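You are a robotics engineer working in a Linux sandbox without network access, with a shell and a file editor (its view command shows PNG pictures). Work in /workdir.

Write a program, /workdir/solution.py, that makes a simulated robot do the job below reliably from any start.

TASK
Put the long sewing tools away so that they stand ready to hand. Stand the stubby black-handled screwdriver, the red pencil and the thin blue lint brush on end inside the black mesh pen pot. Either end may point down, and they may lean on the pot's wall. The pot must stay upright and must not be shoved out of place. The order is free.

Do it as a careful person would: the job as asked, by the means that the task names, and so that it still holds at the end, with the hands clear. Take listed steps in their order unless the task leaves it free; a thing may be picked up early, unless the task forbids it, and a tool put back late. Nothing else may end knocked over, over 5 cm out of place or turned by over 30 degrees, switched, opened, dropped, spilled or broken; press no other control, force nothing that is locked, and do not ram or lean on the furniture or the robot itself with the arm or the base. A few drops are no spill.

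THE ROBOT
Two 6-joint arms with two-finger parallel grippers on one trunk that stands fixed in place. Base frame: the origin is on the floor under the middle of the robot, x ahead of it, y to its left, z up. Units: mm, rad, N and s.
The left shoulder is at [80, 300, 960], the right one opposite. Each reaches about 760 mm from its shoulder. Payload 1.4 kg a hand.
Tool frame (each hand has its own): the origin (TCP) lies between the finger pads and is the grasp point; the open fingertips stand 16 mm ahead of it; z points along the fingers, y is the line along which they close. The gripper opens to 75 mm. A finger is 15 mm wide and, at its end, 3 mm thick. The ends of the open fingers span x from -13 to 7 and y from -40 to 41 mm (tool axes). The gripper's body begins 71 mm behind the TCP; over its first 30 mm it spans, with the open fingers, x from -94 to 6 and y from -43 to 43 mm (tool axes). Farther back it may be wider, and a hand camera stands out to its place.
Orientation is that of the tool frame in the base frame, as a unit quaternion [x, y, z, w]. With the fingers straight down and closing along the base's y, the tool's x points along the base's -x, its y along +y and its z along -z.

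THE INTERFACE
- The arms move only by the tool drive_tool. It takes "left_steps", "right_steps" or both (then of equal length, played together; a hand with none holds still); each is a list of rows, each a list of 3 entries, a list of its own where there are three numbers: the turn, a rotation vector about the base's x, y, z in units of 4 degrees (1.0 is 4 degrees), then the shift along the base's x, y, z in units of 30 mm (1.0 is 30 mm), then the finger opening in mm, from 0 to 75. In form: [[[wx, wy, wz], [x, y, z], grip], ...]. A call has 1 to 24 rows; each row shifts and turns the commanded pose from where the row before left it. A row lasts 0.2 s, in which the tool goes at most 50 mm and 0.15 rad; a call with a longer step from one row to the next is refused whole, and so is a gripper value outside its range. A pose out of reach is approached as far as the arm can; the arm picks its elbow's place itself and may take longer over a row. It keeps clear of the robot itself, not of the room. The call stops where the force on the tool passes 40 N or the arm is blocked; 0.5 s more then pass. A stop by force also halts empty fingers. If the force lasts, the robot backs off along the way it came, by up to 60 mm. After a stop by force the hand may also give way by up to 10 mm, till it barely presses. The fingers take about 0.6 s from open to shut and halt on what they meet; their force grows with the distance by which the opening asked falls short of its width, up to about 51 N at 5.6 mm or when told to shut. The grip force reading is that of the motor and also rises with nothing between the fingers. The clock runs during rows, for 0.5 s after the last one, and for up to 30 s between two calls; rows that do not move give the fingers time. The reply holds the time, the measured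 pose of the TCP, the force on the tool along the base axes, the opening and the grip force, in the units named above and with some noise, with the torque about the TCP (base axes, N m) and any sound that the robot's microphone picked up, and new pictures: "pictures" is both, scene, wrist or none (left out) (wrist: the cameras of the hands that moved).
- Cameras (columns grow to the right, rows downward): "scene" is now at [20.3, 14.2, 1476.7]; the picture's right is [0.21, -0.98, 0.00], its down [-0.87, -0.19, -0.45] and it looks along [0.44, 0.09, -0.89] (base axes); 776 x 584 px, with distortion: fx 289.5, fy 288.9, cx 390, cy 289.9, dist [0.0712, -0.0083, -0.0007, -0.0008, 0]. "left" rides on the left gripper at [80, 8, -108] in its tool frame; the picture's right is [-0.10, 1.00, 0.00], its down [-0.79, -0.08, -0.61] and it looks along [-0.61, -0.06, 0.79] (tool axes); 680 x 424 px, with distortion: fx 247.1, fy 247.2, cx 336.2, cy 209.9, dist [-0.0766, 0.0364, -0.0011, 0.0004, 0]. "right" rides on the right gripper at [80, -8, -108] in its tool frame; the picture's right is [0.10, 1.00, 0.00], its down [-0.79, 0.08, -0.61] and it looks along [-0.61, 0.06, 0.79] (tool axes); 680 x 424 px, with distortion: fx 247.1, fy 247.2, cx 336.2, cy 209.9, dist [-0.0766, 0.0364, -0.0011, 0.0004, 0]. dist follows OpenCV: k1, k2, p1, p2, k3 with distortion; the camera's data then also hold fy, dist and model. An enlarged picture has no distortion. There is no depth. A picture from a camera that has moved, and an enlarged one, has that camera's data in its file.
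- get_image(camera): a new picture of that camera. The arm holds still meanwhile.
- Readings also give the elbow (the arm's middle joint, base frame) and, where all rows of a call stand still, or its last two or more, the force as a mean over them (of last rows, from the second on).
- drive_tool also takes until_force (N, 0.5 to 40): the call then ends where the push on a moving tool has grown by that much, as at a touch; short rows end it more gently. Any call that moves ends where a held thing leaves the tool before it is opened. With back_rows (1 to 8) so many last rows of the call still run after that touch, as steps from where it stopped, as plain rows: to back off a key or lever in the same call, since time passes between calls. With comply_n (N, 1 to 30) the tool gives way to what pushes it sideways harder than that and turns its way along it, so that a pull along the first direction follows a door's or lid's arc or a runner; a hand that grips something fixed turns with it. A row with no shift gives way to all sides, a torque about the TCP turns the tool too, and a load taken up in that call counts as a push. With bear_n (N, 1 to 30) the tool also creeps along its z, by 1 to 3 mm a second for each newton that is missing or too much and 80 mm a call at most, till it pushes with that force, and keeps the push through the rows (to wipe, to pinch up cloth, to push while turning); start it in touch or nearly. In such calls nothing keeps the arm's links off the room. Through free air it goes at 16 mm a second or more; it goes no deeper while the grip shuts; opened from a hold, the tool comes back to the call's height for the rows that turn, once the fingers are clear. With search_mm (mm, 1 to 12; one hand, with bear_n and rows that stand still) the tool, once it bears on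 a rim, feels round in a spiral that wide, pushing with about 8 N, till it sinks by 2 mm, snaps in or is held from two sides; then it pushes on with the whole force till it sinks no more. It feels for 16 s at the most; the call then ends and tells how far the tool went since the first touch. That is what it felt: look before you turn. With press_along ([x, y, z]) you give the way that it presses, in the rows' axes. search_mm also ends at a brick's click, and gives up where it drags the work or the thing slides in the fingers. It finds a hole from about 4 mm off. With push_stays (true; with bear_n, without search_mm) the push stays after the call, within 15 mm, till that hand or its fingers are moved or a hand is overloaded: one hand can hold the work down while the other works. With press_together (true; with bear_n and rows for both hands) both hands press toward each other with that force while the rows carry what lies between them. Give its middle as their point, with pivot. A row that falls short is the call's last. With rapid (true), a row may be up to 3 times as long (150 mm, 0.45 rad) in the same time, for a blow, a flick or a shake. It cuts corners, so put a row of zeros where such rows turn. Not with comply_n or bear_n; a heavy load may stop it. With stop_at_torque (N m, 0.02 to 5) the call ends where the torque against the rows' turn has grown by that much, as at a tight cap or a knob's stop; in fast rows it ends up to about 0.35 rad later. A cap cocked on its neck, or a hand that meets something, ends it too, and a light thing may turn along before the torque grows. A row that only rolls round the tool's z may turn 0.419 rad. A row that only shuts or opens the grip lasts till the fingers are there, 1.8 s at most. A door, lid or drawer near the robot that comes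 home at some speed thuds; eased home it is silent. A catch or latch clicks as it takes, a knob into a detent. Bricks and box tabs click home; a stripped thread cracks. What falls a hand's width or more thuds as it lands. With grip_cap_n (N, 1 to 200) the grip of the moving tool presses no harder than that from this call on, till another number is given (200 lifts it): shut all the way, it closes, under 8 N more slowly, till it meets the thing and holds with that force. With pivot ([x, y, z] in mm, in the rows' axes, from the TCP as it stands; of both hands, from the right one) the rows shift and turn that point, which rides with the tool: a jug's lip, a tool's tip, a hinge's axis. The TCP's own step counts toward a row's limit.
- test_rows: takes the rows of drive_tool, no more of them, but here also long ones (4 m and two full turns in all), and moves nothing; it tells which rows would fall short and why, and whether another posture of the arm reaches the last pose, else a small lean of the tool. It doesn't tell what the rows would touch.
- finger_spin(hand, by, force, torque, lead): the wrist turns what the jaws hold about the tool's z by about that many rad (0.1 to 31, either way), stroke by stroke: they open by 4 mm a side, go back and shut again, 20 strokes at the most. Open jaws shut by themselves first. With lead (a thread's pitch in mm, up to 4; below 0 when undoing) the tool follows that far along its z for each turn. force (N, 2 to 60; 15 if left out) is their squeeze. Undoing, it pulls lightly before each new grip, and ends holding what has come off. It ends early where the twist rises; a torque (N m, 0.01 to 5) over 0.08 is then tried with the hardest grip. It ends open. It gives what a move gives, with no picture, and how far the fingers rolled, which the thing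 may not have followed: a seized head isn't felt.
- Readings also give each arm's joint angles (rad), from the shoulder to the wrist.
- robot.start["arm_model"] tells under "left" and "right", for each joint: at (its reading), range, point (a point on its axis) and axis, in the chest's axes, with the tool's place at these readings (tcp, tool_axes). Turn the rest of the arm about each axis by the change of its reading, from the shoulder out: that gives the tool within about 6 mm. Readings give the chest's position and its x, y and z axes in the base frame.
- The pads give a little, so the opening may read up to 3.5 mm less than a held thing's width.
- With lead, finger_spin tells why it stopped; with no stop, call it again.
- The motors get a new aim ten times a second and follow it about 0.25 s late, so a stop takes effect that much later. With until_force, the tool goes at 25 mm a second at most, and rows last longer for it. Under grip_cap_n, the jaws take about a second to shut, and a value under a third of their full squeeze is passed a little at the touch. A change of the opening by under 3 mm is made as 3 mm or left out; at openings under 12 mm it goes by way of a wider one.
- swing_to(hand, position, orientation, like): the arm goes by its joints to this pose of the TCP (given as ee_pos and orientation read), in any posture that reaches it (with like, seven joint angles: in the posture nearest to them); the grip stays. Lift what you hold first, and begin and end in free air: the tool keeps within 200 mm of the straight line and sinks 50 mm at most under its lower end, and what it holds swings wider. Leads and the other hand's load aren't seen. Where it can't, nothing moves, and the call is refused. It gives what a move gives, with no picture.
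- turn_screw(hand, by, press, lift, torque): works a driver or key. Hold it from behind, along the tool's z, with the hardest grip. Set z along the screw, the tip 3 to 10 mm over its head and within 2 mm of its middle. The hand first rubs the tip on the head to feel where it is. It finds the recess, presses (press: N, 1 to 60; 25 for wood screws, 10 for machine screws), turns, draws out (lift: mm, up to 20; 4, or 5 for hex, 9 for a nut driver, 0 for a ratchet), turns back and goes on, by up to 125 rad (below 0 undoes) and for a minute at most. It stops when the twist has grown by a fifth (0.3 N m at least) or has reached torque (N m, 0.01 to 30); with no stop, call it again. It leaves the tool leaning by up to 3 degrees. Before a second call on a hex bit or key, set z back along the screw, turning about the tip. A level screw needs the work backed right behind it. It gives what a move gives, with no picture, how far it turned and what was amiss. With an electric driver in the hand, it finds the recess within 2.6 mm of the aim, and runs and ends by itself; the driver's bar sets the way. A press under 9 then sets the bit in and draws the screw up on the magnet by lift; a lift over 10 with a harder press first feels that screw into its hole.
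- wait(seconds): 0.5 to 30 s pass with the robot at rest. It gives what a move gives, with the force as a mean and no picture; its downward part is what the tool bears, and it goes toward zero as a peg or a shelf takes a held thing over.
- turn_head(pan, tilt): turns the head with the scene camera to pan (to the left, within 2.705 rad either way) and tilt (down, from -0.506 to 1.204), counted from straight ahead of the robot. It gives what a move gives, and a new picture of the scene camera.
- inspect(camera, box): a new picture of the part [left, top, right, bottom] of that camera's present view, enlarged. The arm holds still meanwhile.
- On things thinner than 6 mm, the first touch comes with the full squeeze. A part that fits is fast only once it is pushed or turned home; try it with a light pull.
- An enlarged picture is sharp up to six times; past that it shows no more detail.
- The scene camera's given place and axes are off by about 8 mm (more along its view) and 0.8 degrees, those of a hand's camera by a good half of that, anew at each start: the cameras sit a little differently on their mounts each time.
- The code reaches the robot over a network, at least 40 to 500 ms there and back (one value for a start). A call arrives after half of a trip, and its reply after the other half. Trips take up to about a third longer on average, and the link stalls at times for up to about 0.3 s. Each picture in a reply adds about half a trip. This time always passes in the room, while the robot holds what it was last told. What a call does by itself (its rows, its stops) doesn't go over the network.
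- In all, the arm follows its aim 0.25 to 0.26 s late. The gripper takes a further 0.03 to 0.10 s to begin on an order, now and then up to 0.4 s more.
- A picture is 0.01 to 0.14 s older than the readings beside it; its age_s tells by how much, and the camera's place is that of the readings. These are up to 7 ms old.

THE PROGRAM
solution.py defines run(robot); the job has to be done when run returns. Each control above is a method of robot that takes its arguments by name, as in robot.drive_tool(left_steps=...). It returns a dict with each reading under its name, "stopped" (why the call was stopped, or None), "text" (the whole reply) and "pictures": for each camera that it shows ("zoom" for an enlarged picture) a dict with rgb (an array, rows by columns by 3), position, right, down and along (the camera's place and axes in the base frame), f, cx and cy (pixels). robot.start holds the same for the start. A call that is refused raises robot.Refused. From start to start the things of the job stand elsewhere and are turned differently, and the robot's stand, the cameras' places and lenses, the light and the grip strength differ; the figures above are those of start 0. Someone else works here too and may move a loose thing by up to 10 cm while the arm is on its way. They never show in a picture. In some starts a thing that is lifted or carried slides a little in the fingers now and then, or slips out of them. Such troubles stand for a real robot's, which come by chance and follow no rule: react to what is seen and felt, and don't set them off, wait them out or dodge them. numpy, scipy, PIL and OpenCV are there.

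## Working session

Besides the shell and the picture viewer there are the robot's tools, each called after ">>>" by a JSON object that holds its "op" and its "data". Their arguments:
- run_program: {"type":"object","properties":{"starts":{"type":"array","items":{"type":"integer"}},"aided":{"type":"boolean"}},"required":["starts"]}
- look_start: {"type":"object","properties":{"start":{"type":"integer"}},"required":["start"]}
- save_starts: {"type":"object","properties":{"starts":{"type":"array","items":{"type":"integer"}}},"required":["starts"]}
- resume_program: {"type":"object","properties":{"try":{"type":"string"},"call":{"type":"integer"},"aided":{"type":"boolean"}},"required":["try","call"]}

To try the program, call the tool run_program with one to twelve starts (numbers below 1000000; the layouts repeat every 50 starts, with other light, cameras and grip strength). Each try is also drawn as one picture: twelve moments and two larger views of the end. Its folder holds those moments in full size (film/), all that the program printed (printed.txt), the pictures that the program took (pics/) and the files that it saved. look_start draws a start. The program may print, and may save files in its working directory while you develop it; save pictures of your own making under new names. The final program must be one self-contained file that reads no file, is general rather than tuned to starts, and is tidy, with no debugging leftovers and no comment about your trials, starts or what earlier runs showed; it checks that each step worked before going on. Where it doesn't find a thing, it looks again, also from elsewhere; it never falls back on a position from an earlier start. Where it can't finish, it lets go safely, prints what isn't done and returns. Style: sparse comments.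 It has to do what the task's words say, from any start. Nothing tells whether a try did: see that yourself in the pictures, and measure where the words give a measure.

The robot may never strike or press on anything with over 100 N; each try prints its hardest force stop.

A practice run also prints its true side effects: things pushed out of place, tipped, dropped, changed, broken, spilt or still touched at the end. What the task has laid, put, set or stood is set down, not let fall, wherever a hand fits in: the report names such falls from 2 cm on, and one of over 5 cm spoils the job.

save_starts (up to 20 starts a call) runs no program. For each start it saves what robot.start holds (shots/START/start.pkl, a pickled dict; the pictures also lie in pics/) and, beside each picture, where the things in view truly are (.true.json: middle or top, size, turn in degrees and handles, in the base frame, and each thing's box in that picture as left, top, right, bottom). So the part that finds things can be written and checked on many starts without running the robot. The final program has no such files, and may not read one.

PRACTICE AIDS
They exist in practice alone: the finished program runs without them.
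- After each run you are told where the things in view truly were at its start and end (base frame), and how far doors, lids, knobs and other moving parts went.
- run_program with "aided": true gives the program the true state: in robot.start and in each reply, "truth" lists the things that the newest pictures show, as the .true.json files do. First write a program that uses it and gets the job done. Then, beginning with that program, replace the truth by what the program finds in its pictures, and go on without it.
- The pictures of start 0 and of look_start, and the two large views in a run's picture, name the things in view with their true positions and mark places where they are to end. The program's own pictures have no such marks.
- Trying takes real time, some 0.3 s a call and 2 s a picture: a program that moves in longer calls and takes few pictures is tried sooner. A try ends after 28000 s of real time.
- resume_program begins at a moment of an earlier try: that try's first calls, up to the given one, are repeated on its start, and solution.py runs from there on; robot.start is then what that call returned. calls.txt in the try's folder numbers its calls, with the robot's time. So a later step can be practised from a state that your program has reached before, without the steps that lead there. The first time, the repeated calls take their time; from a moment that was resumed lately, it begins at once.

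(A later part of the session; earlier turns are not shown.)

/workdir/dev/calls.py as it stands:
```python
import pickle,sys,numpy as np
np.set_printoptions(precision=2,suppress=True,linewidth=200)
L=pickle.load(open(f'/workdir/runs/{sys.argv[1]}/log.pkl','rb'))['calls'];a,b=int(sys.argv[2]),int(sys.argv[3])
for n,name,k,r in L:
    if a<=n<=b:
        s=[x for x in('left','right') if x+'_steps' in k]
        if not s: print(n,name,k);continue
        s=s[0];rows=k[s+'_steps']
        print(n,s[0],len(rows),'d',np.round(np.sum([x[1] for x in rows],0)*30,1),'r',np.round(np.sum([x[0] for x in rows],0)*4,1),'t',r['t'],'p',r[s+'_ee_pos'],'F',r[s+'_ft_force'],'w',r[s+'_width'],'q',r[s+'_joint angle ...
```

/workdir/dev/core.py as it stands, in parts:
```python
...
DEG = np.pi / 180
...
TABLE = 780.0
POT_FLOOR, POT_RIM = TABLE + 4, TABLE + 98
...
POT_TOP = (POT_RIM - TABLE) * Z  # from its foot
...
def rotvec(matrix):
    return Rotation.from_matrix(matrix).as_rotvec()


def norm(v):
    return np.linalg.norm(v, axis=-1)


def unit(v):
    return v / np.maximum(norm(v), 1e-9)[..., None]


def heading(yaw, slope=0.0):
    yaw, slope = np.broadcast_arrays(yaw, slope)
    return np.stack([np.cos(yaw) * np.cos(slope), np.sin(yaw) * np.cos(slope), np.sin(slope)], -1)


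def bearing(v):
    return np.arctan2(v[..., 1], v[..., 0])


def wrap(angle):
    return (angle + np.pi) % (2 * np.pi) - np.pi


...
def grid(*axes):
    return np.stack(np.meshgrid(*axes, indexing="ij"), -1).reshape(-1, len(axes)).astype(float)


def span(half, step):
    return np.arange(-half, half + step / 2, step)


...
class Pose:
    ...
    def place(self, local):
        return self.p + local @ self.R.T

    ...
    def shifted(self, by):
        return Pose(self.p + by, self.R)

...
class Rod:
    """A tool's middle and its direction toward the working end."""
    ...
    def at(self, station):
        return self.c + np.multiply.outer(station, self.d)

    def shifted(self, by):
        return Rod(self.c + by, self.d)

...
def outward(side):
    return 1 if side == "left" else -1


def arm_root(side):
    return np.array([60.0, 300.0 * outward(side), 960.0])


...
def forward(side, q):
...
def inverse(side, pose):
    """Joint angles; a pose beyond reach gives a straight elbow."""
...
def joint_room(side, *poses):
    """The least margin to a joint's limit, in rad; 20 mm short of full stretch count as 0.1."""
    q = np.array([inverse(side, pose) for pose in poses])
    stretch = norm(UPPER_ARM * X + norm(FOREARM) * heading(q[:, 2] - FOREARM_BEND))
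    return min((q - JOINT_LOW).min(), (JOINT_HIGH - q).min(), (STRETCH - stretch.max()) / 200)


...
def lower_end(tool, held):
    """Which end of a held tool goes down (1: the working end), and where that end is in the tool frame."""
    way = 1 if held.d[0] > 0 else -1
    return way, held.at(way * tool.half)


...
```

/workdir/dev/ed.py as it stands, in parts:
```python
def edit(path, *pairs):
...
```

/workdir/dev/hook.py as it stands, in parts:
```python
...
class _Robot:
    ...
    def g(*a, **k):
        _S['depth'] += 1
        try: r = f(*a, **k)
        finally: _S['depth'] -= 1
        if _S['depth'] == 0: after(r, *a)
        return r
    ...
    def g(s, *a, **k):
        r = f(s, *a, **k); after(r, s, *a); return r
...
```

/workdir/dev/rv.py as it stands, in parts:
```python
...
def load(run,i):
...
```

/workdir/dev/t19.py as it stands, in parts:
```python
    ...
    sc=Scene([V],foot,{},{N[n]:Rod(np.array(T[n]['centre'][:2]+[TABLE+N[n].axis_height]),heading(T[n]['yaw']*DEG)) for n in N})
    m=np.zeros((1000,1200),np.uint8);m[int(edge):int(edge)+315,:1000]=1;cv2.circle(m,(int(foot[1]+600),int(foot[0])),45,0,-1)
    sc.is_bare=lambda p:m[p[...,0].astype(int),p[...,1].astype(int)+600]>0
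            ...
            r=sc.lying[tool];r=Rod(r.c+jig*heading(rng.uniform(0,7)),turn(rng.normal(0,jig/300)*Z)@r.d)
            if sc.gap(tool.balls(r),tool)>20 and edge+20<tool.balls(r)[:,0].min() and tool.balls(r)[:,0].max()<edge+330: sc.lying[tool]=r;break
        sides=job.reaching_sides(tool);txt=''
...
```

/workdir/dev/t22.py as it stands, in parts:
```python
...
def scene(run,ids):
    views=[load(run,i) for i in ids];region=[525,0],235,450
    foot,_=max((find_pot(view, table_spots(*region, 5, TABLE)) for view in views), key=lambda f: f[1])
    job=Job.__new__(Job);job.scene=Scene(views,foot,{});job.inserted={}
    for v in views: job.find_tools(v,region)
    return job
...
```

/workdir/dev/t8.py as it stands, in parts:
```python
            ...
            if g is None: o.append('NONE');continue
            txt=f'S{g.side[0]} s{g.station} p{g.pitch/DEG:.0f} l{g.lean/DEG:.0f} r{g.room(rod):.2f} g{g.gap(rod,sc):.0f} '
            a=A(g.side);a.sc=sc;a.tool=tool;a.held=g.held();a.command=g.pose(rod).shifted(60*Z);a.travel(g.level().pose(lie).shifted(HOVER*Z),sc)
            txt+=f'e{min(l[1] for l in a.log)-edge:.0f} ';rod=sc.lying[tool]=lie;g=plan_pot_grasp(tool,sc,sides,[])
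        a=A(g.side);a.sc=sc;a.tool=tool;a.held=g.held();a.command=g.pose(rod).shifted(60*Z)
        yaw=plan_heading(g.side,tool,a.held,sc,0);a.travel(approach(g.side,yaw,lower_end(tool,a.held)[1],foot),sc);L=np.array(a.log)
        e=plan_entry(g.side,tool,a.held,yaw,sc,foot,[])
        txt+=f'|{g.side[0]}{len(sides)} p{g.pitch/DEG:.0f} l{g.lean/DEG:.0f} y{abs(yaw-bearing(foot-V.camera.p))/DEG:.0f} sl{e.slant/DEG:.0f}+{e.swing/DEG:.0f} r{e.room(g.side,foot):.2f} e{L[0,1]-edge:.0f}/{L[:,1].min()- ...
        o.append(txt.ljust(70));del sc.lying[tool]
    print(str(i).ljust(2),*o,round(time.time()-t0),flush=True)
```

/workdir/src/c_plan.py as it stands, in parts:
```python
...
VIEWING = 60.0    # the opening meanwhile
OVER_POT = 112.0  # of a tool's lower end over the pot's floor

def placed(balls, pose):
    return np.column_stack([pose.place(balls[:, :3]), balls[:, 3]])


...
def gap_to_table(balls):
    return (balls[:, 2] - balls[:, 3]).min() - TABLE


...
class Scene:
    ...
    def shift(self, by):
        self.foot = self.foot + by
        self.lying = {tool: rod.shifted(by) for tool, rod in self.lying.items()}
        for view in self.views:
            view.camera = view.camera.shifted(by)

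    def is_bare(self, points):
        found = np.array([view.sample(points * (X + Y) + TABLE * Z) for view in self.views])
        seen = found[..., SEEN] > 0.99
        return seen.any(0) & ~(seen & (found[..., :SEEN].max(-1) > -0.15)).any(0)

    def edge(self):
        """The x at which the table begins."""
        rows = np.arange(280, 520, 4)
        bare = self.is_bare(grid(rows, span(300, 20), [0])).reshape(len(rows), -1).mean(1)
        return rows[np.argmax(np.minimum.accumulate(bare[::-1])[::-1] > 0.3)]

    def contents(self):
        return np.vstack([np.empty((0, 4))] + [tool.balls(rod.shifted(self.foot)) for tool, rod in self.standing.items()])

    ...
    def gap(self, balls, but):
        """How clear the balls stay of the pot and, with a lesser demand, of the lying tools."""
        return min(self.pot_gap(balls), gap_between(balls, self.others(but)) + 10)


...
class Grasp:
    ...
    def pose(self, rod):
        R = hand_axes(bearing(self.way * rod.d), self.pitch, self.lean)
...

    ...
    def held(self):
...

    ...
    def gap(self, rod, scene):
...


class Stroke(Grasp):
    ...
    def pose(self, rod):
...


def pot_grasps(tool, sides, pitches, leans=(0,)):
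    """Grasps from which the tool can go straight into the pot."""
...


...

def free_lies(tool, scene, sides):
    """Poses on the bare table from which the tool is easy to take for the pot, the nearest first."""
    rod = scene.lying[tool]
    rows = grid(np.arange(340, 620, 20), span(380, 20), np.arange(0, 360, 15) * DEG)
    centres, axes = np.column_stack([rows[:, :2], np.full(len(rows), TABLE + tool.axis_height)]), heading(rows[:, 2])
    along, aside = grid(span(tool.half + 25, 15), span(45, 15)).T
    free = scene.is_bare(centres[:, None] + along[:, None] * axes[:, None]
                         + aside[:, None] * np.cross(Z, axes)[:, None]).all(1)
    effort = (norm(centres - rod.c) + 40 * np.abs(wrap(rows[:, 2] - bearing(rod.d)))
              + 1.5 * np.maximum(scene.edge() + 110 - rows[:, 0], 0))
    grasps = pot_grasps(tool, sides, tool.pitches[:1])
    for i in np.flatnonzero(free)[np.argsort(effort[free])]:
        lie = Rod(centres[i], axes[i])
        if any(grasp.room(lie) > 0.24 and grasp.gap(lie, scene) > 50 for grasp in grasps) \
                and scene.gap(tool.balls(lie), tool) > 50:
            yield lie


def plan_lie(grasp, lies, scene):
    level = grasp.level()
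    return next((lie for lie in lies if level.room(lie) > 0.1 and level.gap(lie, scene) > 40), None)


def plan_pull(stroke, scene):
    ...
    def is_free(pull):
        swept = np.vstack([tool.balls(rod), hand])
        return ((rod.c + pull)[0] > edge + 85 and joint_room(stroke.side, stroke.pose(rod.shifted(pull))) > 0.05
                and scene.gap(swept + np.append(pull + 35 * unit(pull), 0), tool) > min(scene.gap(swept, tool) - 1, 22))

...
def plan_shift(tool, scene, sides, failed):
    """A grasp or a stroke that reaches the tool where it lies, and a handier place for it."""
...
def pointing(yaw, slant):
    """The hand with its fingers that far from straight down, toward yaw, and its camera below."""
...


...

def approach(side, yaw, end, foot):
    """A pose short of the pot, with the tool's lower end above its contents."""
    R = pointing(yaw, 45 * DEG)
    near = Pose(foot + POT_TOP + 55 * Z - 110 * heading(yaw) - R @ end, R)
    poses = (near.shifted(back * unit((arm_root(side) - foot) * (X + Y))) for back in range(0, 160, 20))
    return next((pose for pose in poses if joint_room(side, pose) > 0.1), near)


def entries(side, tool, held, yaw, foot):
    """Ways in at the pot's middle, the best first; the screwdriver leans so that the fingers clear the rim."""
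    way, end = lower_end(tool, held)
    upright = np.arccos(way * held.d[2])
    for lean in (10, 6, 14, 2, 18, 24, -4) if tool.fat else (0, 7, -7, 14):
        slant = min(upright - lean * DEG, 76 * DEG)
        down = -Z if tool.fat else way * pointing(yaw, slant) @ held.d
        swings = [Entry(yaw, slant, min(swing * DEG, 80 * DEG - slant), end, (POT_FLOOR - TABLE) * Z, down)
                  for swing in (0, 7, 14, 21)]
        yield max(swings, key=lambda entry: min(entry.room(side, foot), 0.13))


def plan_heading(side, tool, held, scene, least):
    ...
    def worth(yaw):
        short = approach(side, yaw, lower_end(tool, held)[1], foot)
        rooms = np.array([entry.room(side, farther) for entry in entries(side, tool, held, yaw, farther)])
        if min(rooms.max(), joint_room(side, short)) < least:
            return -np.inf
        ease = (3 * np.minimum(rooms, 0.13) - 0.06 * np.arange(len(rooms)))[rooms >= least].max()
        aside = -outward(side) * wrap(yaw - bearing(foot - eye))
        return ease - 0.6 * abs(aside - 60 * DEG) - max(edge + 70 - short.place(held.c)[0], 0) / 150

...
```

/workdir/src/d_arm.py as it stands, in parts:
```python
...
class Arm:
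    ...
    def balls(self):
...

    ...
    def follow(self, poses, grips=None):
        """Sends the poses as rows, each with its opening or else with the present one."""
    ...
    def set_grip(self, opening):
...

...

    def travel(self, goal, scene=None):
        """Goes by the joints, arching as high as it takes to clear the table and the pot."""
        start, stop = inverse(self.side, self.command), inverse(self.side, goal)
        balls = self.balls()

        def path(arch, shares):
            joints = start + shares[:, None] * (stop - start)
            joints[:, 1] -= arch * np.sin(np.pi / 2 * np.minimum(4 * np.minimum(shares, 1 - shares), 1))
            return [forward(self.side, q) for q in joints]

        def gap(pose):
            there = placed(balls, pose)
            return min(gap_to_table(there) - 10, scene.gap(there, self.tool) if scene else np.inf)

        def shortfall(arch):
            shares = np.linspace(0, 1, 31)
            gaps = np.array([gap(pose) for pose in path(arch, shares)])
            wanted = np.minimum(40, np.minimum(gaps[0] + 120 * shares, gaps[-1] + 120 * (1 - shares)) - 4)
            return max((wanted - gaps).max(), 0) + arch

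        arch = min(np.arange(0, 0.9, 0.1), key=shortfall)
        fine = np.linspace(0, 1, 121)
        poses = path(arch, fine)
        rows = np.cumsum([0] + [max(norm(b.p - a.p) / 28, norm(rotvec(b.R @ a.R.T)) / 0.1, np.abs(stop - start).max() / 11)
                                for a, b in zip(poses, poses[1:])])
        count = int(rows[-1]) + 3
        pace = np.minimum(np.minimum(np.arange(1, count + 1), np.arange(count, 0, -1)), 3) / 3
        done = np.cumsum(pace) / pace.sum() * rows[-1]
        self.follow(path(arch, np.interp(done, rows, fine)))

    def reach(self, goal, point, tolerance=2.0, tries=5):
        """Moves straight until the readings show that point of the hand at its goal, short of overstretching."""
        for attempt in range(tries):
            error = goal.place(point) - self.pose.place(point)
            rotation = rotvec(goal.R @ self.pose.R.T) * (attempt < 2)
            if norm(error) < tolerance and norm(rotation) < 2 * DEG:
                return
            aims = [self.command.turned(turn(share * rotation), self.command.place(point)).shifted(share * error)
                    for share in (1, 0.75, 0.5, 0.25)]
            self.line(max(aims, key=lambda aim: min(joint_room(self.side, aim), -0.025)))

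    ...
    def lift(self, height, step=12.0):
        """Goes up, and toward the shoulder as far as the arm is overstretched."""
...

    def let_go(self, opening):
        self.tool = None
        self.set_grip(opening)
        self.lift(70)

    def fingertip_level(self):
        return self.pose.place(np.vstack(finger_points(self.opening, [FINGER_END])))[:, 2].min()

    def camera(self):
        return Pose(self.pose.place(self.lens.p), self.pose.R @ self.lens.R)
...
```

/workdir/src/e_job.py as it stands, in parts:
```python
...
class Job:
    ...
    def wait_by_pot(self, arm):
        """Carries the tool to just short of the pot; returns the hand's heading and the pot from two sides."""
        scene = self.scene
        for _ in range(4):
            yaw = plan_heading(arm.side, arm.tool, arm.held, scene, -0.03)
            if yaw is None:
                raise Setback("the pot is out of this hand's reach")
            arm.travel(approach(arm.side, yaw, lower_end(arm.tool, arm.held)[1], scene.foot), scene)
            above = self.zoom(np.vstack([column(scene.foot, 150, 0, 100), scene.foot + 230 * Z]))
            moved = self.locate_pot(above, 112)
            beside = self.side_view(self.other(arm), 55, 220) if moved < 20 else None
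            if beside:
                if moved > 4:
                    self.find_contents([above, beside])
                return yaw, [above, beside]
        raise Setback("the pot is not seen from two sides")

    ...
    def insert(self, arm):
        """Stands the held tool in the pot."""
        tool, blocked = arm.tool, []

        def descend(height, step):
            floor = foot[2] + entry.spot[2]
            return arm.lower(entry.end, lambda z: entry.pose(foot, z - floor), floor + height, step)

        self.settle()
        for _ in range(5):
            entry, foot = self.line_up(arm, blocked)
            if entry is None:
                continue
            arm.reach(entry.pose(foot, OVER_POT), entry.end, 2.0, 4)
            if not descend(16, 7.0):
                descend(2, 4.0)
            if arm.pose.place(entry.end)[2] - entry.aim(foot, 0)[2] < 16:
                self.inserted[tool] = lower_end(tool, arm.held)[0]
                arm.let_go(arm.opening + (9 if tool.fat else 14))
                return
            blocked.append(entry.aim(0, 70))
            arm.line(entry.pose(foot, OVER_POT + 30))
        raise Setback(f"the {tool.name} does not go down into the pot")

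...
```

```bash
cd /workdir && awk -F'[][]' '$2>=285 && $2<=345' runs/019_start20/trace.txt | cut -c1-200 | grep -vE "\] (side|entry|find_pot)"; cat > dev/tr.py <<'EOF'
import pickle,sys
L=pickle.load(open(f'runs/{sys.argv[1]}/log.pkl','rb'))['calls']
for n,name,k,r in L:
    if int(sys.argv[2])<=n<=int(sys.argv[3]):
        s=[x for x in('left','right') if x+'_steps' in k]
        print(n,name[:5],*((s[0][0],len(k[s[0]+'_steps']),r[s[0]+'_ee_pos'],r[s[0]+'_width'],r[s[0]+'_ft_force']) if s else ()),[(t['name'][-6:],[int(c) for c in t['centre']],t['tilt']) for t in r.get('truth') or [] if any(a in t['name'] for a in sys.argv[4:])])
EOF
```

```text
[285] carried v73 score 38.29 turn [ 0.2 -3.1 -0.4] tip moved [ 1.6 -1.   1.2] ERR [0.1 1.9 3.7]
[289] carried v75 score 44.27 turn [ 0.1 -0.2 -0.2] tip moved [-0.7 -0.3 -3.1] ERR [-0.2  1.1  0.2]
[289] line_up bias [ 3.5 -5.2  2.1] w 5.90
[306] lower False at [499.   91.9 802.3] off [0.9 0.1] to 802.08 tips 930.80 F 3.40
[310] lower False at [498.3  91.2 787. ] off [ 0.4 -0.5] to 788.08 tips 915.49 F 1.30
[311] grip 19.90 -> 19.80
[320] standing [79, 81, 83] screwdriver score 27.84 [ 9.4 24.5 46.5] lean 25 [-1, -1, 30] ERR [ 3.4 11.5 -5.5]
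[320] standing [79, 81, 83] lint brush score 66.80 [-9.1  4.2 54.6] lean 31 [22, 4, 40] ERR [-0.1  1.2 -0.4]
[320] standing [79, 81, 83] pencil score -21.37 ERR 
[320] find_lying v77 pencil [525.4 239.  783.6] yaw 66 tilt 89 score 97.8 q 0.94 1.00  true [525.0, 236.0, 784.0] yaw 67.0 tilt 126
[320] POT GRASP pencil Grasp left s54 w-1 p2 l7 room 0.12 gap 42.00
[323] mount v84 [-9.   1.4 16.8] 0.44
[323] find_lying v84 pencil [524.5 238.2 784.4] yaw 65 tilt 87 score 77.0 q 0.94 0.70  true [525.0, 236.0, 784.0] yaw 67.0 tilt 126
[334] lower True at [546.4 286.6 781.5] off [-0.8 -0.6] to 756.95 tips 779.13 F 5.70
[335] fit_lying v85 pencil [527.9 244.7 782.7] yaw 64 tilt 81 score 78.3 q 0.95 0.74 moved [3.4 6.5 0. ] [-5.1  2.3 -1.4] 
```

```bash
cd /workdir && python3 dev/tr.py 019_start20 309 314 pencil pot; python3 dev/calls.py 019_start20 310 313 | cut -c1-200; grep -E "entry" runs/019_start20/trace.txt | grep "\[289\]"; ls runs/019_start20/film; sed -n 308,316p runs/019_start20/calls.txt
```

```text
309 drive l 1 [488.1, 103.2, 931.2] 5.9 [0.8, 0.8, 1.9] [('en pot', [495, 115, 829], 0), ('pencil', [496, 95, 875], 90)]
310 drive l 1 [488.5, 102.6, 927.9] 5.9 [-0.4, 0.1, 1.3] [('en pot', [495, 115, 829], 0), ('pencil', [496, 95, 871], 90)]
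311 drive l 2 [488.1, 102.9, 927.0] 19.8 [0.1, 1.0, 1.8] [('en pot', [495, 115, 829], 0), ('pencil', [492, 94, 870], 89)]
312 drive l 6 [487.0, 103.3, 986.9] 19.8 [1.2, 0.1, -2.1] [('en pot', [495, 115, 829], 0), ('pencil', [488, 91, 926], 91)]
313 drive l 19 [418.2, 416.7, 1129.6] 19.8 [0.8, 0.1, -1.8] [('en pot', [495, 115, 829], 0), ('pencil', [525, 236, 784], 126)]
314 inspe [('en pot', [495, 115, 829], 0), ('pencil', [525, 236, 784], 126)]
310 l 1 d [-0.1 -0.2 -3. ] r [0. 0. 0.] t 520.2 p [488.5, 102.6, 927.9] F [-0.4, 0.1, 1.3] w 5.9 q [0.304, 0.223, 0.0, 2.182, -0.332, 1.143, -0.227] 
311 l 2 d [0. 0. 0.] r [0. 0. 0.] t 522.0 p [488.1, 102.9, 927.0] F [0.1, 1.0, 1.8] w 19.8 q [0.304, 0.223, 0.0, 2.187, -0.339, 1.143, -0.227] 
312 l 6 d [ 0.  0. 70.] r [0. 0. 0.] t 524.0 p [487.0, 103.3, 986.9] F [1.2, 0.1, -2.1] w 19.8 q [0.304, 0.115, 0.0, 2.039, -0.068, 1.141, -0.227] 
313 l 19 d [-69.1 313.7 139.2] r [ 34.7 -47.8 -12.6] t 528.8 p [418.2, 416.7, 1129.6] F [0.8, 0.1, -1.8] w 19.8 q [-0.702, -0.215, 0.0, 1.953, 0.553, 0.344, -1.765] 
[289] entry yaw -45 slant 64 + 0 lean 0 spot [  0. -20.   4.] end [120.1  -1.4  75.2] room 0.69
00_0s.png
01_27s.png
02_54s.png
03_84s.png
04_106s.png
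05_137s.png
06_194s.png
07_248s.png
08_317s.png
09_408s.png
10_551s.png
11_649s.png
308 518.2 s drive_tool
309 519.2 s drive_tool
310 520.2 s drive_tool
311 522.0 s drive_tool
312 524.0 s drive_tool
313 528.8 s drive_tool
314 529.1 s inspect
315 529.6 s inspect
316 532.7 s inspect
```

```bash
cd /workdir && cat > solution.py <<'EOF'
import cv2, numpy as np
def run(robot):
    def show(r,tag):
        print(tag,r['left_ee_pos'],r['left_width'],[(t['centre'],t['yaw'],t['tilt']) for t in r['truth'] if t['name']=='pencil'])
    r=robot.get_image(camera='left');cv2.imwrite('a0.png',r['pictures']['left']['rgb'][...,::-1])
    r=robot.inspect(camera='right',box=[200,60,480,240]);cv2.imwrite('a1.png',r['pictures']['zoom']['rgb'][...,::-1])
    r=robot.drive_tool(left_steps=[[[0,0,0],[0,0,70/180],19.9]]*6,grip_cap_n=25);show(r,'up')
    r=robot.inspect(camera='left',box=[230,130,440,300]);cv2.imwrite('a2.png',r['pictures']['zoom']['rgb'][...,::-1])
    r=robot.get_image(camera='right');cv2.imwrite('a3.png',r['pictures']['right']['rgb'][...,::-1])
    r=robot.drive_tool(left_steps=[[[0,0,0],[0,0,0],19.9]]*6,grip_cap_n=25);show(r,'wait')
    r=robot.drive_tool(left_steps=[[[0,0,0],[0,0,0],45]]*2,grip_cap_n=25);show(r,'open')
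EOF
```

```text
(no output)
```

>>> {"op": "resume_program", "data": {"try": "019_start20", "call": 311, "aided": true}}

```text
start 20: the program ran to its end; ended at 529 s after 7 calls; force stops 0; side effects: none; picture: runs/020_start20/film.png
truly, at the start (base frame, mm): stubby screwdriver middle [454.0, -129.0, 796.0], turned 98.0 degrees; pen pot middle [490.0, 110.0, 829.0], turned 159.0 degrees; pencil middle [555.0, 269.0, 784.0], turned -127.0 degrees; lint brush middle [600.0, -116.0, 784.0], turned 123.0 degrees; marking chalk middle [724.0, 311.0, 783.0], turned -70.0 degrees; marking chalk middle [721.0, 239.0, 783.0], turned -20.0 degrees; calico swatch middle [724.0, -183.0, 780.0], its own corners [[657.0, -131.0, 781.0], [661.0, -230.0, 780.0], [790.0, -232.0, 780.0], [785.0, -134.0, 781.0]], 100% lying open; cotton swatch middle [733.0, 97.0, 780.0], its own corners [[679.0, 162.0, 780.0], [661.0, 65.0, 782.0], [786.0, 34.0, 780.0], [804.0, 131.0, 780.0]], 100% lying open; denim swatch middle [723.0, -44.0, 781.0], its own corners [[671.0, 22.0, 781.0], [650.0, -74.0, 781.0], [774.0, -107.0, 781.0], [795.0, -11.0, 781.0]], 100% lying open
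truly, at the end (base frame, mm): stubby screwdriver middle [501.0, 128.0, 832.0], turned 93.0 degrees; pen pot middle [495.0, 115.0, 829.0], turned 158.0 degrees; pencil middle [477.0, 118.0, 856.0], turned 141.0 degrees; lint brush middle [487.0, 119.0, 835.0], turned -110.0 degrees; cotton swatch middle [733.0, 97.0, 780.0], its own corners [[679.0, 162.0, 780.0], [661.0, 65.0, 782.0], [786.0, 34.0, 780.0], [804.0, 131.0, 780.0]], 100% lying open; marking chalk middle [721.0, 239.0, 783.0], turned -20.0 degrees; denim swatch middle [723.0, -44.0, 781.0], its own corners [[671.0, 22.0, 781.0], [650.0, -74.0, 781.0], [774.0, -107.0, 781.0], [795.0, -11.0, 781.0]], 100% lying open; marking chalk middle [724.0, 311.0, 783.0], turned -70.0 degrees; calico swatch middle [724.0, -183.0, 780.0], its own corners [[657.0, -131.0, 781.0], [661.0, -230.0, 780.0], [790.0, -232.0, 780.0], [785.0, -134.0, 781.0]], 100% lying open; front machine take-up lever middle [841.0, -469.0, 1047.0], slid to 0.0 (shut 0.0, open 46.0); empty parts tray middle [840.0, 270.0, 789.0], turned -90.0 degrees; front machine tension dial middle [858.0, -512.0, 1073.0], turned to 80.0 degrees (shut 0.0, open 200.0)
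truly, parts that move: front machine take-up lever slides from 0 (shut) to 46 (open) mm: 0 at the start, 0 to 0 on the way, 0 at the end; front machine tension dial turns from 0 (shut) to 200 (open) degrees: 80 at the start, 80 to 80 on the way, 80 at the end; front machine bobbin cover slides from 0 (shut) to 32 (open) mm: 0 at the start, 0 to 0 on the way, 0 at the end; front machine threader grip turns from 0 (shut) to 10 (open) degrees: -0 at the start, -0 to -0 on the way, -0 at the end; front machine needle bar slides from 0 (shut) to 32 (open) mm: 0 at the start, 0 to 0 on the way, 0 at the end; front machine presser foot slides from 0 (shut) to 9 (open) mm: -0 at the start, -0 to -0 on the way, -0 at the end; tweezers leg turns from 0 (shut) to 3 (open) degrees: -0 at the start, -0 to -0 on the way, -0 at the end; front machine stitch length dial turns from 0 (shut) to 120 (open) degrees: 40 at the start, 40 to 40 on the way, 40 at the end
up [487.1, 103.0, 987.0] 19.8 [([477.0, 118.0, 856.0], 141.0, 124)]
wait [487.1, 103.0, 987.2] 19.8 [([477.0, 118.0, 856.0], 141.0, 124)]
open [486.7, 103.0, 986.9] 44.8 [([477.0, 118.0, 856.0], 141.0, 124)]
```

```bash
cd /workdir && cat > solution.py <<'EOF'
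import cv2, numpy as np
def run(robot):
    def show(r,tag):
        print(tag,r['left_ee_pos'],r['left_width'],[(t['centre'],t['yaw'],t['tilt']) for t in r['truth'] if t['name']=='pencil'])
    r=robot.drive_tool(left_steps=[[[0,0,0],[0,0,70/180],19.9]]*6,grip_cap_n=25);show(r,'up')
    r=robot.inspect(camera='left',box=[230,130,440,300]);cv2.imwrite('a2.png',r['pictures']['zoom']['rgb'][...,::-1])
    r=robot.get_image(camera='right');cv2.imwrite('a3.png',r['pictures']['right']['rgb'][...,::-1])
    r=robot.drive_tool(left_steps=[[[0,0,0],[0,0,0],19.9]]*6,grip_cap_n=25);show(r,'wait')
    r=robot.drive_tool(left_steps=[[[0,0,0],[0,0,0],45]]*2,grip_cap_n=25);show(r,'open')
EOF
```

```text
(no output)
```

>>> {"op": "resume_program", "data": {"try": "019_start20", "call": 311, "aided": true}}

```text
start 20: the program ran to its end; ended at 528 s after 5 calls; force stops 0; side effects: none; picture: runs/021_start20/film.png
truly, at the start (base frame, mm): stubby screwdriver middle [454.0, -129.0, 796.0], turned 98.0 degrees; pen pot middle [490.0, 110.0, 829.0], turned 159.0 degrees; pencil middle [555.0, 269.0, 784.0], turned -127.0 degrees; lint brush middle [600.0, -116.0, 784.0], turned 123.0 degrees; marking chalk middle [724.0, 311.0, 783.0], turned -70.0 degrees; marking chalk middle [721.0, 239.0, 783.0], turned -20.0 degrees; calico swatch middle [724.0, -183.0, 780.0], its own corners [[657.0, -131.0, 781.0], [661.0, -230.0, 780.0], [790.0, -232.0, 780.0], [785.0, -134.0, 781.0]], 100% lying open; cotton swatch middle [733.0, 97.0, 780.0], its own corners [[679.0, 162.0, 780.0], [661.0, 65.0, 782.0], [786.0, 34.0, 780.0], [804.0, 131.0, 780.0]], 100% lying open; denim swatch middle [723.0, -44.0, 781.0], its own corners [[671.0, 22.0, 781.0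], [650.0, -74.0, 781.0], [774.0, -107.0, 781.0], [795.0, -11.0, 781.0]], 100% lying open
truly, at the end (base frame, mm): stubby screwdriver middle [501.0, 128.0, 832.0], turned 93.0 degrees; pen pot middle [495.0, 115.0, 829.0], turned 158.0 degrees; pencil middle [479.0, 119.0, 856.0], turned 140.0 degrees; lint brush middle [486.0, 119.0, 835.0], turned -110.0 degrees; cotton swatch middle [733.0, 97.0, 780.0], its own corners [[679.0, 162.0, 780.0], [661.0, 65.0, 782.0], [786.0, 34.0, 780.0], [804.0, 131.0, 780.0]], 100% lying open; marking chalk middle [721.0, 239.0, 783.0], turned -20.0 degrees; denim swatch middle [723.0, -44.0, 781.0], its own corners [[671.0, 22.0, 781.0], [650.0, -74.0, 781.0], [774.0, -107.0, 781.0], [795.0, -11.0, 781.0]], 100% lying open; marking chalk middle [724.0, 311.0, 783.0], turned -70.0 degrees; calico swatch middle [724.0, -183.0, 780.0], its own corners [[657.0, -131.0, 781.0], [661.0, -230.0, 780.0], [790.0, -232.0, 780.0], [785.0, -134.0, 781.0]], 100% lying open; front machine take-up lever middle [841.0, -469.0, 1047.0], slid to 0.0 (shut 0.0, open 46.0); empty parts tray middle [840.0, 270.0, 789.0], turned -90.0 degrees; front machine tension dial middle [858.0, -512.0, 1073.0], turned to 80.0 degrees (shut 0.0, open 200.0)
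truly, parts that move: front machine tension dial turns from 0 (shut) to 200 (open) degrees: 80 at the start, 80 to 80 on the way, 80 at the end; front machine take-up lever slides from 0 (shut) to 46 (open) mm: 0 at the start, 0 to 0 on the way, 0 at the end
up [486.9, 103.3, 987.6] 19.8 [([479.0, 119.0, 856.0], 140.0, 120)]
wait [487.0, 103.2, 987.9] 19.8 [([479.0, 119.0, 856.0], 140.0, 120)]
open [486.8, 103.2, 987.8] 44.8 [([479.0, 119.0, 856.0], 140.0, 120)]
```

```bash
cd /workdir && cat > /tmp/e.py <<'EOF'
import sys; sys.path.insert(0,'dev')
from ed import edit
edit('src/c_plan.py',
('''        """The x at which the table begins."""''','''        """The x at which the table's top begins; its front face looks like 16 mm more of it."""'''),
("        return rows[np.argmax(","        return 16 + rows[np.argmax("),
("def free_lies(","def plan_lie(",'''def free_lies(tool, scene, sides):
    """Poses on the bare table from which the tool can be taken for the pot, the easy and near ones first."""
    rod, edge = scene.lying[tool], scene.edge()
    rows = grid(edge + np.arange(45, 230, 15), span(380, 20), np.arange(0, 360, 15) * DEG)
    centres, axes = np.column_stack([rows[:, :2], np.full(len(rows), TABLE + tool.axis_height)]), heading(rows[:, 2])
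    effort = (norm(centres - rod.c) + 40 * np.abs(wrap(rows[:, 2] - bearing(rod.d)))
              + 2 * np.maximum(edge + 100 - rows[:, 0], 0))
    for margin, room, pitches in ((45, 0.24, tool.pitches[:1]), (36, 0.17, tool.pitches[:2]), (27, 0.11, tool.pitches)):
        along, aside = grid(span(tool.half + margin / 2, 15), span(margin, margin / 3)).T
        points = centres[:, None] + along[:, None] * axes[:, None] + aside[:, None] * np.cross(Z, axes)[:, None]
        vacated = norm(points - rod.at(np.clip((points - rod.c) @ rod.d, -tool.half, tool.half))) < tool.axis_height + 18
        free = ((scene.is_bare(points) | vacated) & (points[..., 0] > edge)).all(1)
        grasps = pot_grasps(tool, sides, pitches)
        for i in np.flatnonzero(free)[np.argsort(effort[free])]:
            lie = Rod(centres[i], axes[i])
            if any(grasp.room(lie) > room and grasp.gap(lie, scene) > margin + 5 for grasp in grasps) \\
                    and scene.gap(tool.balls(lie), tool) > margin + 5:
                yield lie


'''),
("(rod.c + pull)[0] > edge + 85","(rod.c + pull)[0] > edge + 70"))
edit('src/d_arm.py',
("    def let_go(self, opening):","    def fingertip_level",'''    def let_go(self, opening):
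        """Opens, gives the tool time to settle, and draws the fingers off it backward and upward."""
        self.tool = None
        self.set_grip(opening)
        self.follow([self.command] * 3)
        self.shift(32 * unit(Z - self.pose.R[:, 2]), 6.0)
        self.lift(42)

'''))
edit('src/e_job.py',
("descend(2, 4.0)","descend(6 if tool.fat else 2, 4.0)"),
("arm.let_go(arm.opening + (9 if tool.fat else 14))","arm.let_go(44 if arm.fingertip_level() > POT_RIM + 15 else arm.opening + (9 if tool.fat else 14))"))
import re
for f in ('dev/t8.py','dev/t19.py'):
    s=open(f).read().replace('-373','-334').replace('m[int(edge):int(edge)+315','m[int(edge)-16:int(edge)+270').replace('edge+330','edge+280');open(f,'w').write(s)
edit('dev/t8.py',("            txt=f'S{g.side[0]}","""            while isinstance(g,Stroke):
                rod=sc.lying[tool]=lie;g,lie=plan_shift(tool,sc,sides,[])
            txt=f'S{g.side[0]}"""),
("f'S{g.side[0]} s{g.station} p{g.pitch/DEG:.0f} l{g.lean/DEG:.0f} r{g.room(rod):.2f} g{g.gap(rod,sc):.0f} '","f'S e{rod.c[0]-edge:.0f}/'"),("txt+=f'e{min","txt+=f'{min"),("ljust(70)","ljust(56)"))
EOF
python3 /tmp/e.py && python3 dev/build.py dev/hook.py && (python3 dev/t8.py $(seq 0 14) > /tmp/a.txt & python3 dev/t8.py $(seq 15 29) > /tmp/b.txt; wait; cat /tmp/a.txt /tmp/b.txt)
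```

```text
0  S e45/73 |r2 p28 l0 y56 sl60+7 r0.24 e90/86/86           S e83/75 |r2 p25 l0 y56 sl58+7 r0.17 e75/75/77           S e110/105 |l2 p25 l0 y56 sl65+0 r0.29 e105/72/72        34
1  S e84/113 |r2 p28 l0 y60 sl56+7 r0.24 e121/53/73         S e113/106 |r2 p25 l0 y60 sl58+7 r0.23 e106/62/62        S e197/143 |l2 p25 l0 y60 sl65+0 r0.73 e166/26/43        15
2  |r2 p28 l-7 y58 sl60+14 r0.04 e46/20/97                  S e77/77 |r2 p25 l0 y58 sl65+7 r0.13 e78/78/87           S e75/77 |l2 p25 l0 y62 sl65+7 r0.14 e107/44/72          26
3  S e40/18 |l2 p28 l0 y57 sl60+7 r0.22 e92/91/128          S e202/107 |r2 p25 l0 y63 sl58+7 r0.23 e106/86/134       |l2 p25 l0 y57 sl65+7 r0.30 e126/81/106                  16
4  S e132/104 |r2 p28 l0 y62 sl60+0 r0.46 e111/74/116       |l2 p25 l0 y58 sl58+0 r0.29 e102/55/124                  |l2 p25 l0 y58 sl65+0 r0.42 e38/38/129                   5
5  S e102/82 |r2 p28 l0 y75 sl56+0 r0.26 e118/18/61         S e232/106 |r2 p25 l0 y60 sl58+0 r0.34 e106/41/41        S e171/151 |l2 p25 l0 y60 sl65+0 r0.75 e151/23/26        16
6  S e41/69 |r2 p28 l0 y74 sl56+0 r0.36 e104/19/60          S e105/106 |r2 p25 l0 y66 sl58+0 r0.39 e104/35/53        S e183/166 |l2 p25 l0 y61 sl65+0 r0.60 e166/35/47        21
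7  S e118/82 |r2 p28 l0 y83 sl56+0 r0.36 e118/22/61         S e213/106 |r2 p25 l0 y60 sl58+0 r0.50 e105/30/30        |l2 p25 l0 y60 sl65+0 r0.62 e97/35/35                    13
8  |r2 p22 l0 y59 sl62+7 r0.24 e37/26/116                   S e141/93 |r2 p25 l0 y59 sl58+14 r0.25 e93/93/105        S e114/108 |l2 p25 l0 y53 sl65+14 r0.09 e107/35/56       13
9  S e74/45 |r2 p28 l0 y64 sl60+0 r0.54 e104/36/57          S e142/91 |r2 p25 l0 y64 sl58+0 r0.43 e92/65/65          |l2 p25 l0 y63 sl65+0 r0.38 e242/79/79                   10
10 |r2 p28 l0 y58 sl56+0 r0.20 e33/25/69                    S e179/136 |r2 p25 l0 y58 sl58+0 r0.17 e136/75/75        S e147/146 |l2 p25 l0 y62 sl65+0 r0.66 e152/37/60        10
11 S e166/86 |r2 p28 l0 y59 sl56+7 r0.21 e85/61/119         |r2 p25 l0 y59 sl58+7 r0.19 e74/56/110                   |l2 p25 l7 y53 sl65+14 r0.16 e67/59/59                   12
12 S e43/48 |r2 p28 l0 y59 sl60+0 r0.10 e85/85/94           S e91/78 |r2 p25 l0 y59 sl58+7 r0.18 e78/57/85           S e104/103 |l2 p25 l0 y61 sl65+0 r0.18 e108/72/72        27
13 S e66/59 |r2 p28 l0 y62 sl56+0 r0.54 e93/93/104          |r2 p10 l0 y62 sl66+0 r0.61 e173/122/122                 |l2 p25 l0 y58 sl65+0 r0.27 e196/120/122                 7
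14 S e51/75 |r2 p28 l0 y89 sl56+0 r0.30 e98/-8/37           S e166/123 |r2 p25 l0 y66 sl58+0 r0.48 e123/-6/6         S e106/99 |l2 p25 l0 y61 sl65+0 r0.39 e106/12/20         33
15 |r2 p28 l0 y88 sl56+0 r0.26 e120/28/71                   S e195/136 |r2 p25 l0 y65 sl58+0 r0.44 e136/4/37         S e136/136 |l2 p25 l0 y62 sl65+0 r0.66 e136/18/31        17
16 |r2 p28 l0 y63 sl56+0 r0.13 e121/121/159                 S e227/168 |r2 p25 l0 y63 sl58+7 r0.27 e168/165/165      S e50/53 |l2 p25 l0 y57 sl65+0 r0.47 e93/88/150          11
17 S e202/60 |r2 p28 l0 y56 sl60+7 r0.21 e59/37/90          S e72/69 |r2 p25 l0 y56 sl58+7 r0.14 e74/47/81           S e173/105 |l2 p25 l0 y57 sl65+0 r0.28 e105/55/76        26
18 S e60/31 |r2 p28 l0 y62 sl56+7 r0.27 e96/72/83           S e177/136 |l2 p25 l0 y66 sl58+0 r0.58 e151/33/33        S e213/195 |l2 p25 l0 y66 sl65+0 r0.52 e195/37/40        12
19 S e124/106 |r2 p28 l0 y58 sl60+0 r0.33 e106/86/86        |r2 p25 l0 y58 sl58+0 r0.23 e195/94/94                   S e171/150 |l2 p25 l0 y62 sl65+0 r0.41 e151/75/99        12
20 |r2 p22 l7 y61 sl58+0 r0.12 e71/71/76                    S e129/106 |r2 p25 l0 y61 sl58+7 r0.24 e105/55/65        S e168/151 |l2 p25 l0 y66 sl65+0 r0.70 e152/31/54        15
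21 S e94/75 |r2 p28 l0 y62 sl60+0 r0.62 e174/77/77          S e163/142 |r2 p25 l0 y62 sl58+0 r0.51 e152/85/85        |l2 p25 l0 y58 sl65+0 r0.58 e123/82/90                   20
22 |r2 p22 l-7 y62 sl62+0 r0.49 e18/18/71                   S e202/91 |r2 p25 l0 y62 sl58+0 r0.35 e92/78/78          |l2 p25 l0 y58 sl65+0 r0.42 e84/63/83                    8
23 |r2 p22 l7 y62 sl62+0 r0.30 e90/90/136                   |r2 p25 l0 y62 sl58+0 r0.17 e170/-1/144                  |l2 p25 l0 y51 sl65+7 r0.19 e186/94/94                   2
24 |r2 p22 l0 y60 sl62+0 r0.14 e37/37/167                   S e176/168 |r2 p25 l0 y60 sl58+7 r0.19 e168/157/157      |r2 p25 l0 y60 sl65+0 r0.14 e78/51/128                   6
25 |r2 p22 l-7 y62 sl62+0 r0.16 e87/80/164                  S e121/117 |r2 p25 l0 y62 sl58+7 r0.21 e120/109/153      |l2 p25 l0 y58 sl65+0 r0.44 e119/106/155                 6
26 S e92/61 |r2 p28 l0 y79 sl56+0 r0.17 e119/17/45          S e166/60 |r2 p25 l0 y64 sl58+0 r0.27 e59/11/25          S e82/75 |l2 p25 l0 y63 sl65+0 r0.53 e74/9/19            51
27 S e146/131 |r2 p28 l0 y61 sl60+0 r0.26 e129/34/65        S e100/78 |r2 p25 l0 y61 sl58+0 r0.16 e77/45/73          S e103/104 |l2 p25 l0 y59 sl65+0 r0.26 e108/61/61        34
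28 S e88/112 |r2 p28 l0 y105 sl56+0 r0.48 e121/4/71         S e235/168 |r2 p25 l0 y60 sl58+0 r0.60 e166/2/2          |l2 p25 l0 y60 sl65+0 r0.70 e104/26/26                   12
29 S e68/38 |r2 p28 l0 y61 sl60+0 r0.09 e113/113/153        |r2 p25 l0 y61 sl58+7 r0.17 e172/116/144                 S e101/101 |l2 p25 l0 y59 sl65+7 r0.31 e107/107/114      12
```

```bash
cd /workdir && cat > /tmp/e.py <<'EOF'
import sys; sys.path.insert(0,'dev')
from ed import edit
edit('src/d_arm.py',
("    def travel(","    def reach(",'''    def travel(self, goal, scene=None):
        """Goes by the joints, arching over the table and the pot, with a load kept back from the table's edge."""
        start, stop = inverse(self.side, self.command), inverse(self.side, goal)
        balls, edge = self.balls(), scene.edge() if self.tool else None

        def path(arch, bulge, shares):
            joints = start + shares[:, None] * (stop - start)
            humps = np.sin(np.pi / 2 * np.minimum(4 * np.minimum(shares, 1 - shares), 1))
            joints[:, 1] -= arch * humps
            return [forward(self.side, q).shifted(bulge * hump * X) for q, hump in zip(joints, humps)]

        def gap(pose):
            there = placed(balls, pose)
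            return min(gap_to_table(there) - 10, scene.gap(there, self.tool) if scene else np.inf)

        def fault(arch, bulge):
            shares = np.linspace(0, 1, 31)
            poses = path(arch, bulge, shares)
            gaps = np.array([gap(pose) for pose in poses])
            wanted = np.minimum(40, np.minimum(gaps[0] + 120 * shares, gaps[-1] + 120 * (1 - shares)) - 4)
            total = max((wanted - gaps).max(), 0) + arch + bulge / 200
            if self.tool:
                inland = np.array([pose.place(self.held.at(self.tool.rest))[0] for pose in poses]) - edge
                strain = min(joint_room(self.side, poses[0], poses[-1]), 0.04) - joint_room(self.side, *poses)
                total += 0.1 * np.maximum(EDGE_ROOM - inland, 0).mean() + 300 * max(strain, 0)
            return total

        arch, bulge = min(itertools.product(np.arange(0, 0.9, 0.1), range(0, 121 if self.tool else 1, 30)),
                          key=lambda shape: fault(*shape))
        fine = np.linspace(0, 1, 121)
        poses = path(arch, bulge, fine)
        rows = np.cumsum([0] + [max(norm(b.p - a.p) / 28, norm(rotvec(b.R @ a.R.T)) / 0.1, np.abs(stop - start).max() / 11)
                                for a, b in zip(poses, poses[1:])])
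        count = int(rows[-1]) + 3
        pace = np.minimum(np.minimum(np.arange(1, count + 1), np.arange(count, 0, -1)), 3) / 3
        done = np.cumsum(pace) / pace.sum() * rows[-1]
        self.follow(path(arch, bulge, np.interp(done, rows, fine)))

'''))
edit('src/c_plan.py',
("OVER_POT = 112.0 ","EDGE_ROOM = 100.0 # from the table's edge to a carried tool\nOVER_POT = 112.0 "),
("def approach(","def entries(",'''def approach(side, yaw, end, foot, edge):
    """A pose short of the pot and over the table, with the tool's lower end above the pot's contents."""
    R = pointing(yaw, 45 * DEG)
    ahead = np.clip(edge + EDGE_ROOM - foot[0], -110 * np.cos(yaw), 25)
    aside = outward(side) * np.sqrt(110 ** 2 - ahead ** 2)
    near = Pose(foot + POT_TOP + (ahead, aside, 55) - R @ end, R)
    poses = (near.shifted(back * unit((arm_root(side) - foot) * (X + Y))) for back in range(0, 160, 20))
    return next((pose for pose in poses if joint_room(side, pose) > 0.1), near)


'''),
("lower_end(tool, held)[1], foot)\n        rooms","lower_end(tool, held)[1], foot, edge)\n        rooms"),
("np.clip(edge + EDGE_ROOM - foot[0], -110 * np.cos(yaw), 25)","max(min(edge + EDGE_ROOM - foot[0], 25), -110 * np.cos(yaw))"),
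("2 * np.maximum(edge + 100 - rows","2 * np.maximum(edge + EDGE_ROOM - rows"))
edit('src/e_job.py',
("            arm.travel(approach(arm.side, yaw, lower_end(arm.tool, arm.held)[1], scene.foot), scene)",
 "            arm.travel(approach(arm.side, yaw, lower_end(arm.tool, arm.held)[1], scene.foot, scene.edge()), scene)"))
edit('dev/t8.py',("lower_end(tool,a.held)[1],foot)","lower_end(tool,a.held)[1],foot,sc.edge())"),(" e{L[0,1]"," R{L[:,0].min():.2f} g{L[:,2].min():.0f} e{L[0,1]"),("ljust(56)","ljust(64)"))
EOF
python3 /tmp/e.py && python3 dev/build.py dev/hook.py && (python3 dev/t8.py 1 2 5 6 7 8 9 10 > /tmp/a.txt & python3 dev/t8.py 14 15 18 22 23 26 27 28 > /tmp/b.txt; wait; cat /tmp/a.txt /tmp/b.txt)
```

```text
1  S e84/113 |r2 p28 l0 y60 sl56+7 r0.24 R0.11 g61 e123/88/88       S e113/106 |r2 p25 l0 y60 sl58+7 r0.23 R0.08 g40 e109/78/78      S e197/143 |l2 p25 l0 y60 sl65+0 r0.73 R0.11 g48 e168/122/122    18
2  |r2 p28 l-7 y58 sl60+14 r0.04 R0.13 g97 e47/25/97                S e77/78 |r2 p25 l0 y58 sl65+7 r0.13 R0.05 g75 e82/82/87         S e75/83 |l2 p25 l0 y62 sl65+7 r0.14 R0.04 g85 e109/72/72        29
5  S e102/83 |r2 p28 l0 y60 sl56+0 r0.37 R0.05 g49 e124/102/102     S e232/106 |r2 p25 l0 y60 sl58+0 r0.34 R0.14 g63 e107/107/108    S e171/151 |l2 p25 l0 y60 sl65+0 r0.75 R0.13 g45 e153/118/118    19
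6  S e41/72 |r2 p28 l0 y59 sl60+0 r0.55 R0.06 g49 e109/103/103      S e105/106 |r2 p25 l0 y59 sl58+0 r0.44 R0.14 g43 e107/102/111    S e183/166 |l2 p25 l0 y61 sl65+0 r0.60 R0.04 g45 e167/116/116    26
7  S e118/95 |r2 p28 l0 y60 sl60+0 r0.61 R0.15 g50 e122/94/102      S e213/106 |r2 p25 l0 y60 sl58+0 r0.50 R0.24 g63 e106/106/110    |l2 p25 l0 y60 sl65+0 r0.62 R0.04 g64 e101/101/115               18
8  |r2 p22 l0 y59 sl62+7 r0.24 R0.12 g61 e38/32/116                 S e141/93 |r2 p25 l0 y59 sl58+14 r0.25 R0.17 g62 e94/94/105      S e114/108 |l2 p25 l0 y53 sl65+14 r0.09 R0.05 g105 e109/56/56    15
9  S e74/52 |r2 p28 l0 y57 sl56+0 r0.51 R0.15 g49 e107/98/104       S e142/91 |r2 p25 l0 y57 sl58+0 r0.47 R0.26 g41 e92/92/113       |l2 p25 l0 y63 sl65+0 r0.38 R0.11 g76 e241/81/81                 13
10 |r2 p28 l0 y58 sl56+0 r0.20 R0.06 g49 e38/38/103                 S e179/136 |r2 p25 l0 y58 sl58+0 r0.17 R0.10 g63 e136/109/109    S e147/146 |l2 p25 l0 y62 sl65+0 r0.66 R0.12 g52 e153/119/119    12
14 S e51/79 |r2 p28 l0 y59 sl56+0 r0.57 R0.05 g50 e104/79/79        S e166/123 |r2 p25 l0 y59 sl58+0 r0.52 R0.13 g61 e125/87/88      S e106/104 |l2 p25 l0 y54 sl65+0 r0.45 R0.04 g49 e109/60/60      35
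15 |r2 p28 l0 y58 sl60+0 r0.59 R0.05 g50 e124/96/98                 S e195/136 |r2 p25 l0 y58 sl58+0 r0.48 R0.12 g42 e138/105/106    S e136/136 |l2 p25 l0 y62 sl65+0 r0.66 R0.09 g59 e138/107/111    18
18 S e60/39 |r2 p28 l0 y62 sl56+7 r0.27 R0.05 g49 e99/99/101        S e177/136 |l2 p25 l0 y58 sl58+0 r0.55 R0.28 g63 e152/116/116    S e213/195 |l2 p25 l0 y58 sl65+0 r0.47 R0.29 g55 e195/107/123    15
22 |r2 p22 l-7 y62 sl62+0 r0.49 R0.05 g49 e22/22/104                S e202/91 |r2 p25 l0 y62 sl58+0 r0.35 R0.26 g45 e92/92/111       |l2 p25 l0 y58 sl65+0 r0.42 R0.13 g75 e86/86/99                  10
23 |r2 p22 l7 y62 sl62+0 r0.30 R0.14 g45 e90/90/136                 |r2 p25 l0 y62 sl58+0 r0.17 R0.04 g36 e171/59/144                |l2 p25 l0 y51 sl65+7 r0.19 R0.10 g118 e186/94/94                4
26 S e92/73 |r2 p28 l0 y57 sl60+0 r0.42 R0.07 g50 e122/86/86        S e166/60 |r2 p25 l0 y57 sl58+0 r0.31 R0.06 g70 e62/62/78        S e82/75 |l2 p25 l0 y56 sl65+0 r0.58 R0.04 g56 e77/77/85         56
27 S e146/131 |r2 p28 l0 y61 sl60+0 r0.26 R0.04 g49 e132/84/105     S e100/78 |r2 p25 l0 y61 sl58+0 r0.16 R0.06 g73 e80/80/96        S e103/104 |l2 p25 l0 y59 sl65+0 r0.26 R0.05 g50 e111/67/67      39
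28 S e88/112 |r2 p28 l0 y60 sl56+0 r0.65 R0.31 g50 e126/85/85       S e235/168 |r2 p25 l0 y60 sl58+0 r0.60 R0.26 g63 e167/94/94      |l2 p25 l0 y60 sl65+0 r0.70 R0.20 g55 e106/93/93                 14
```

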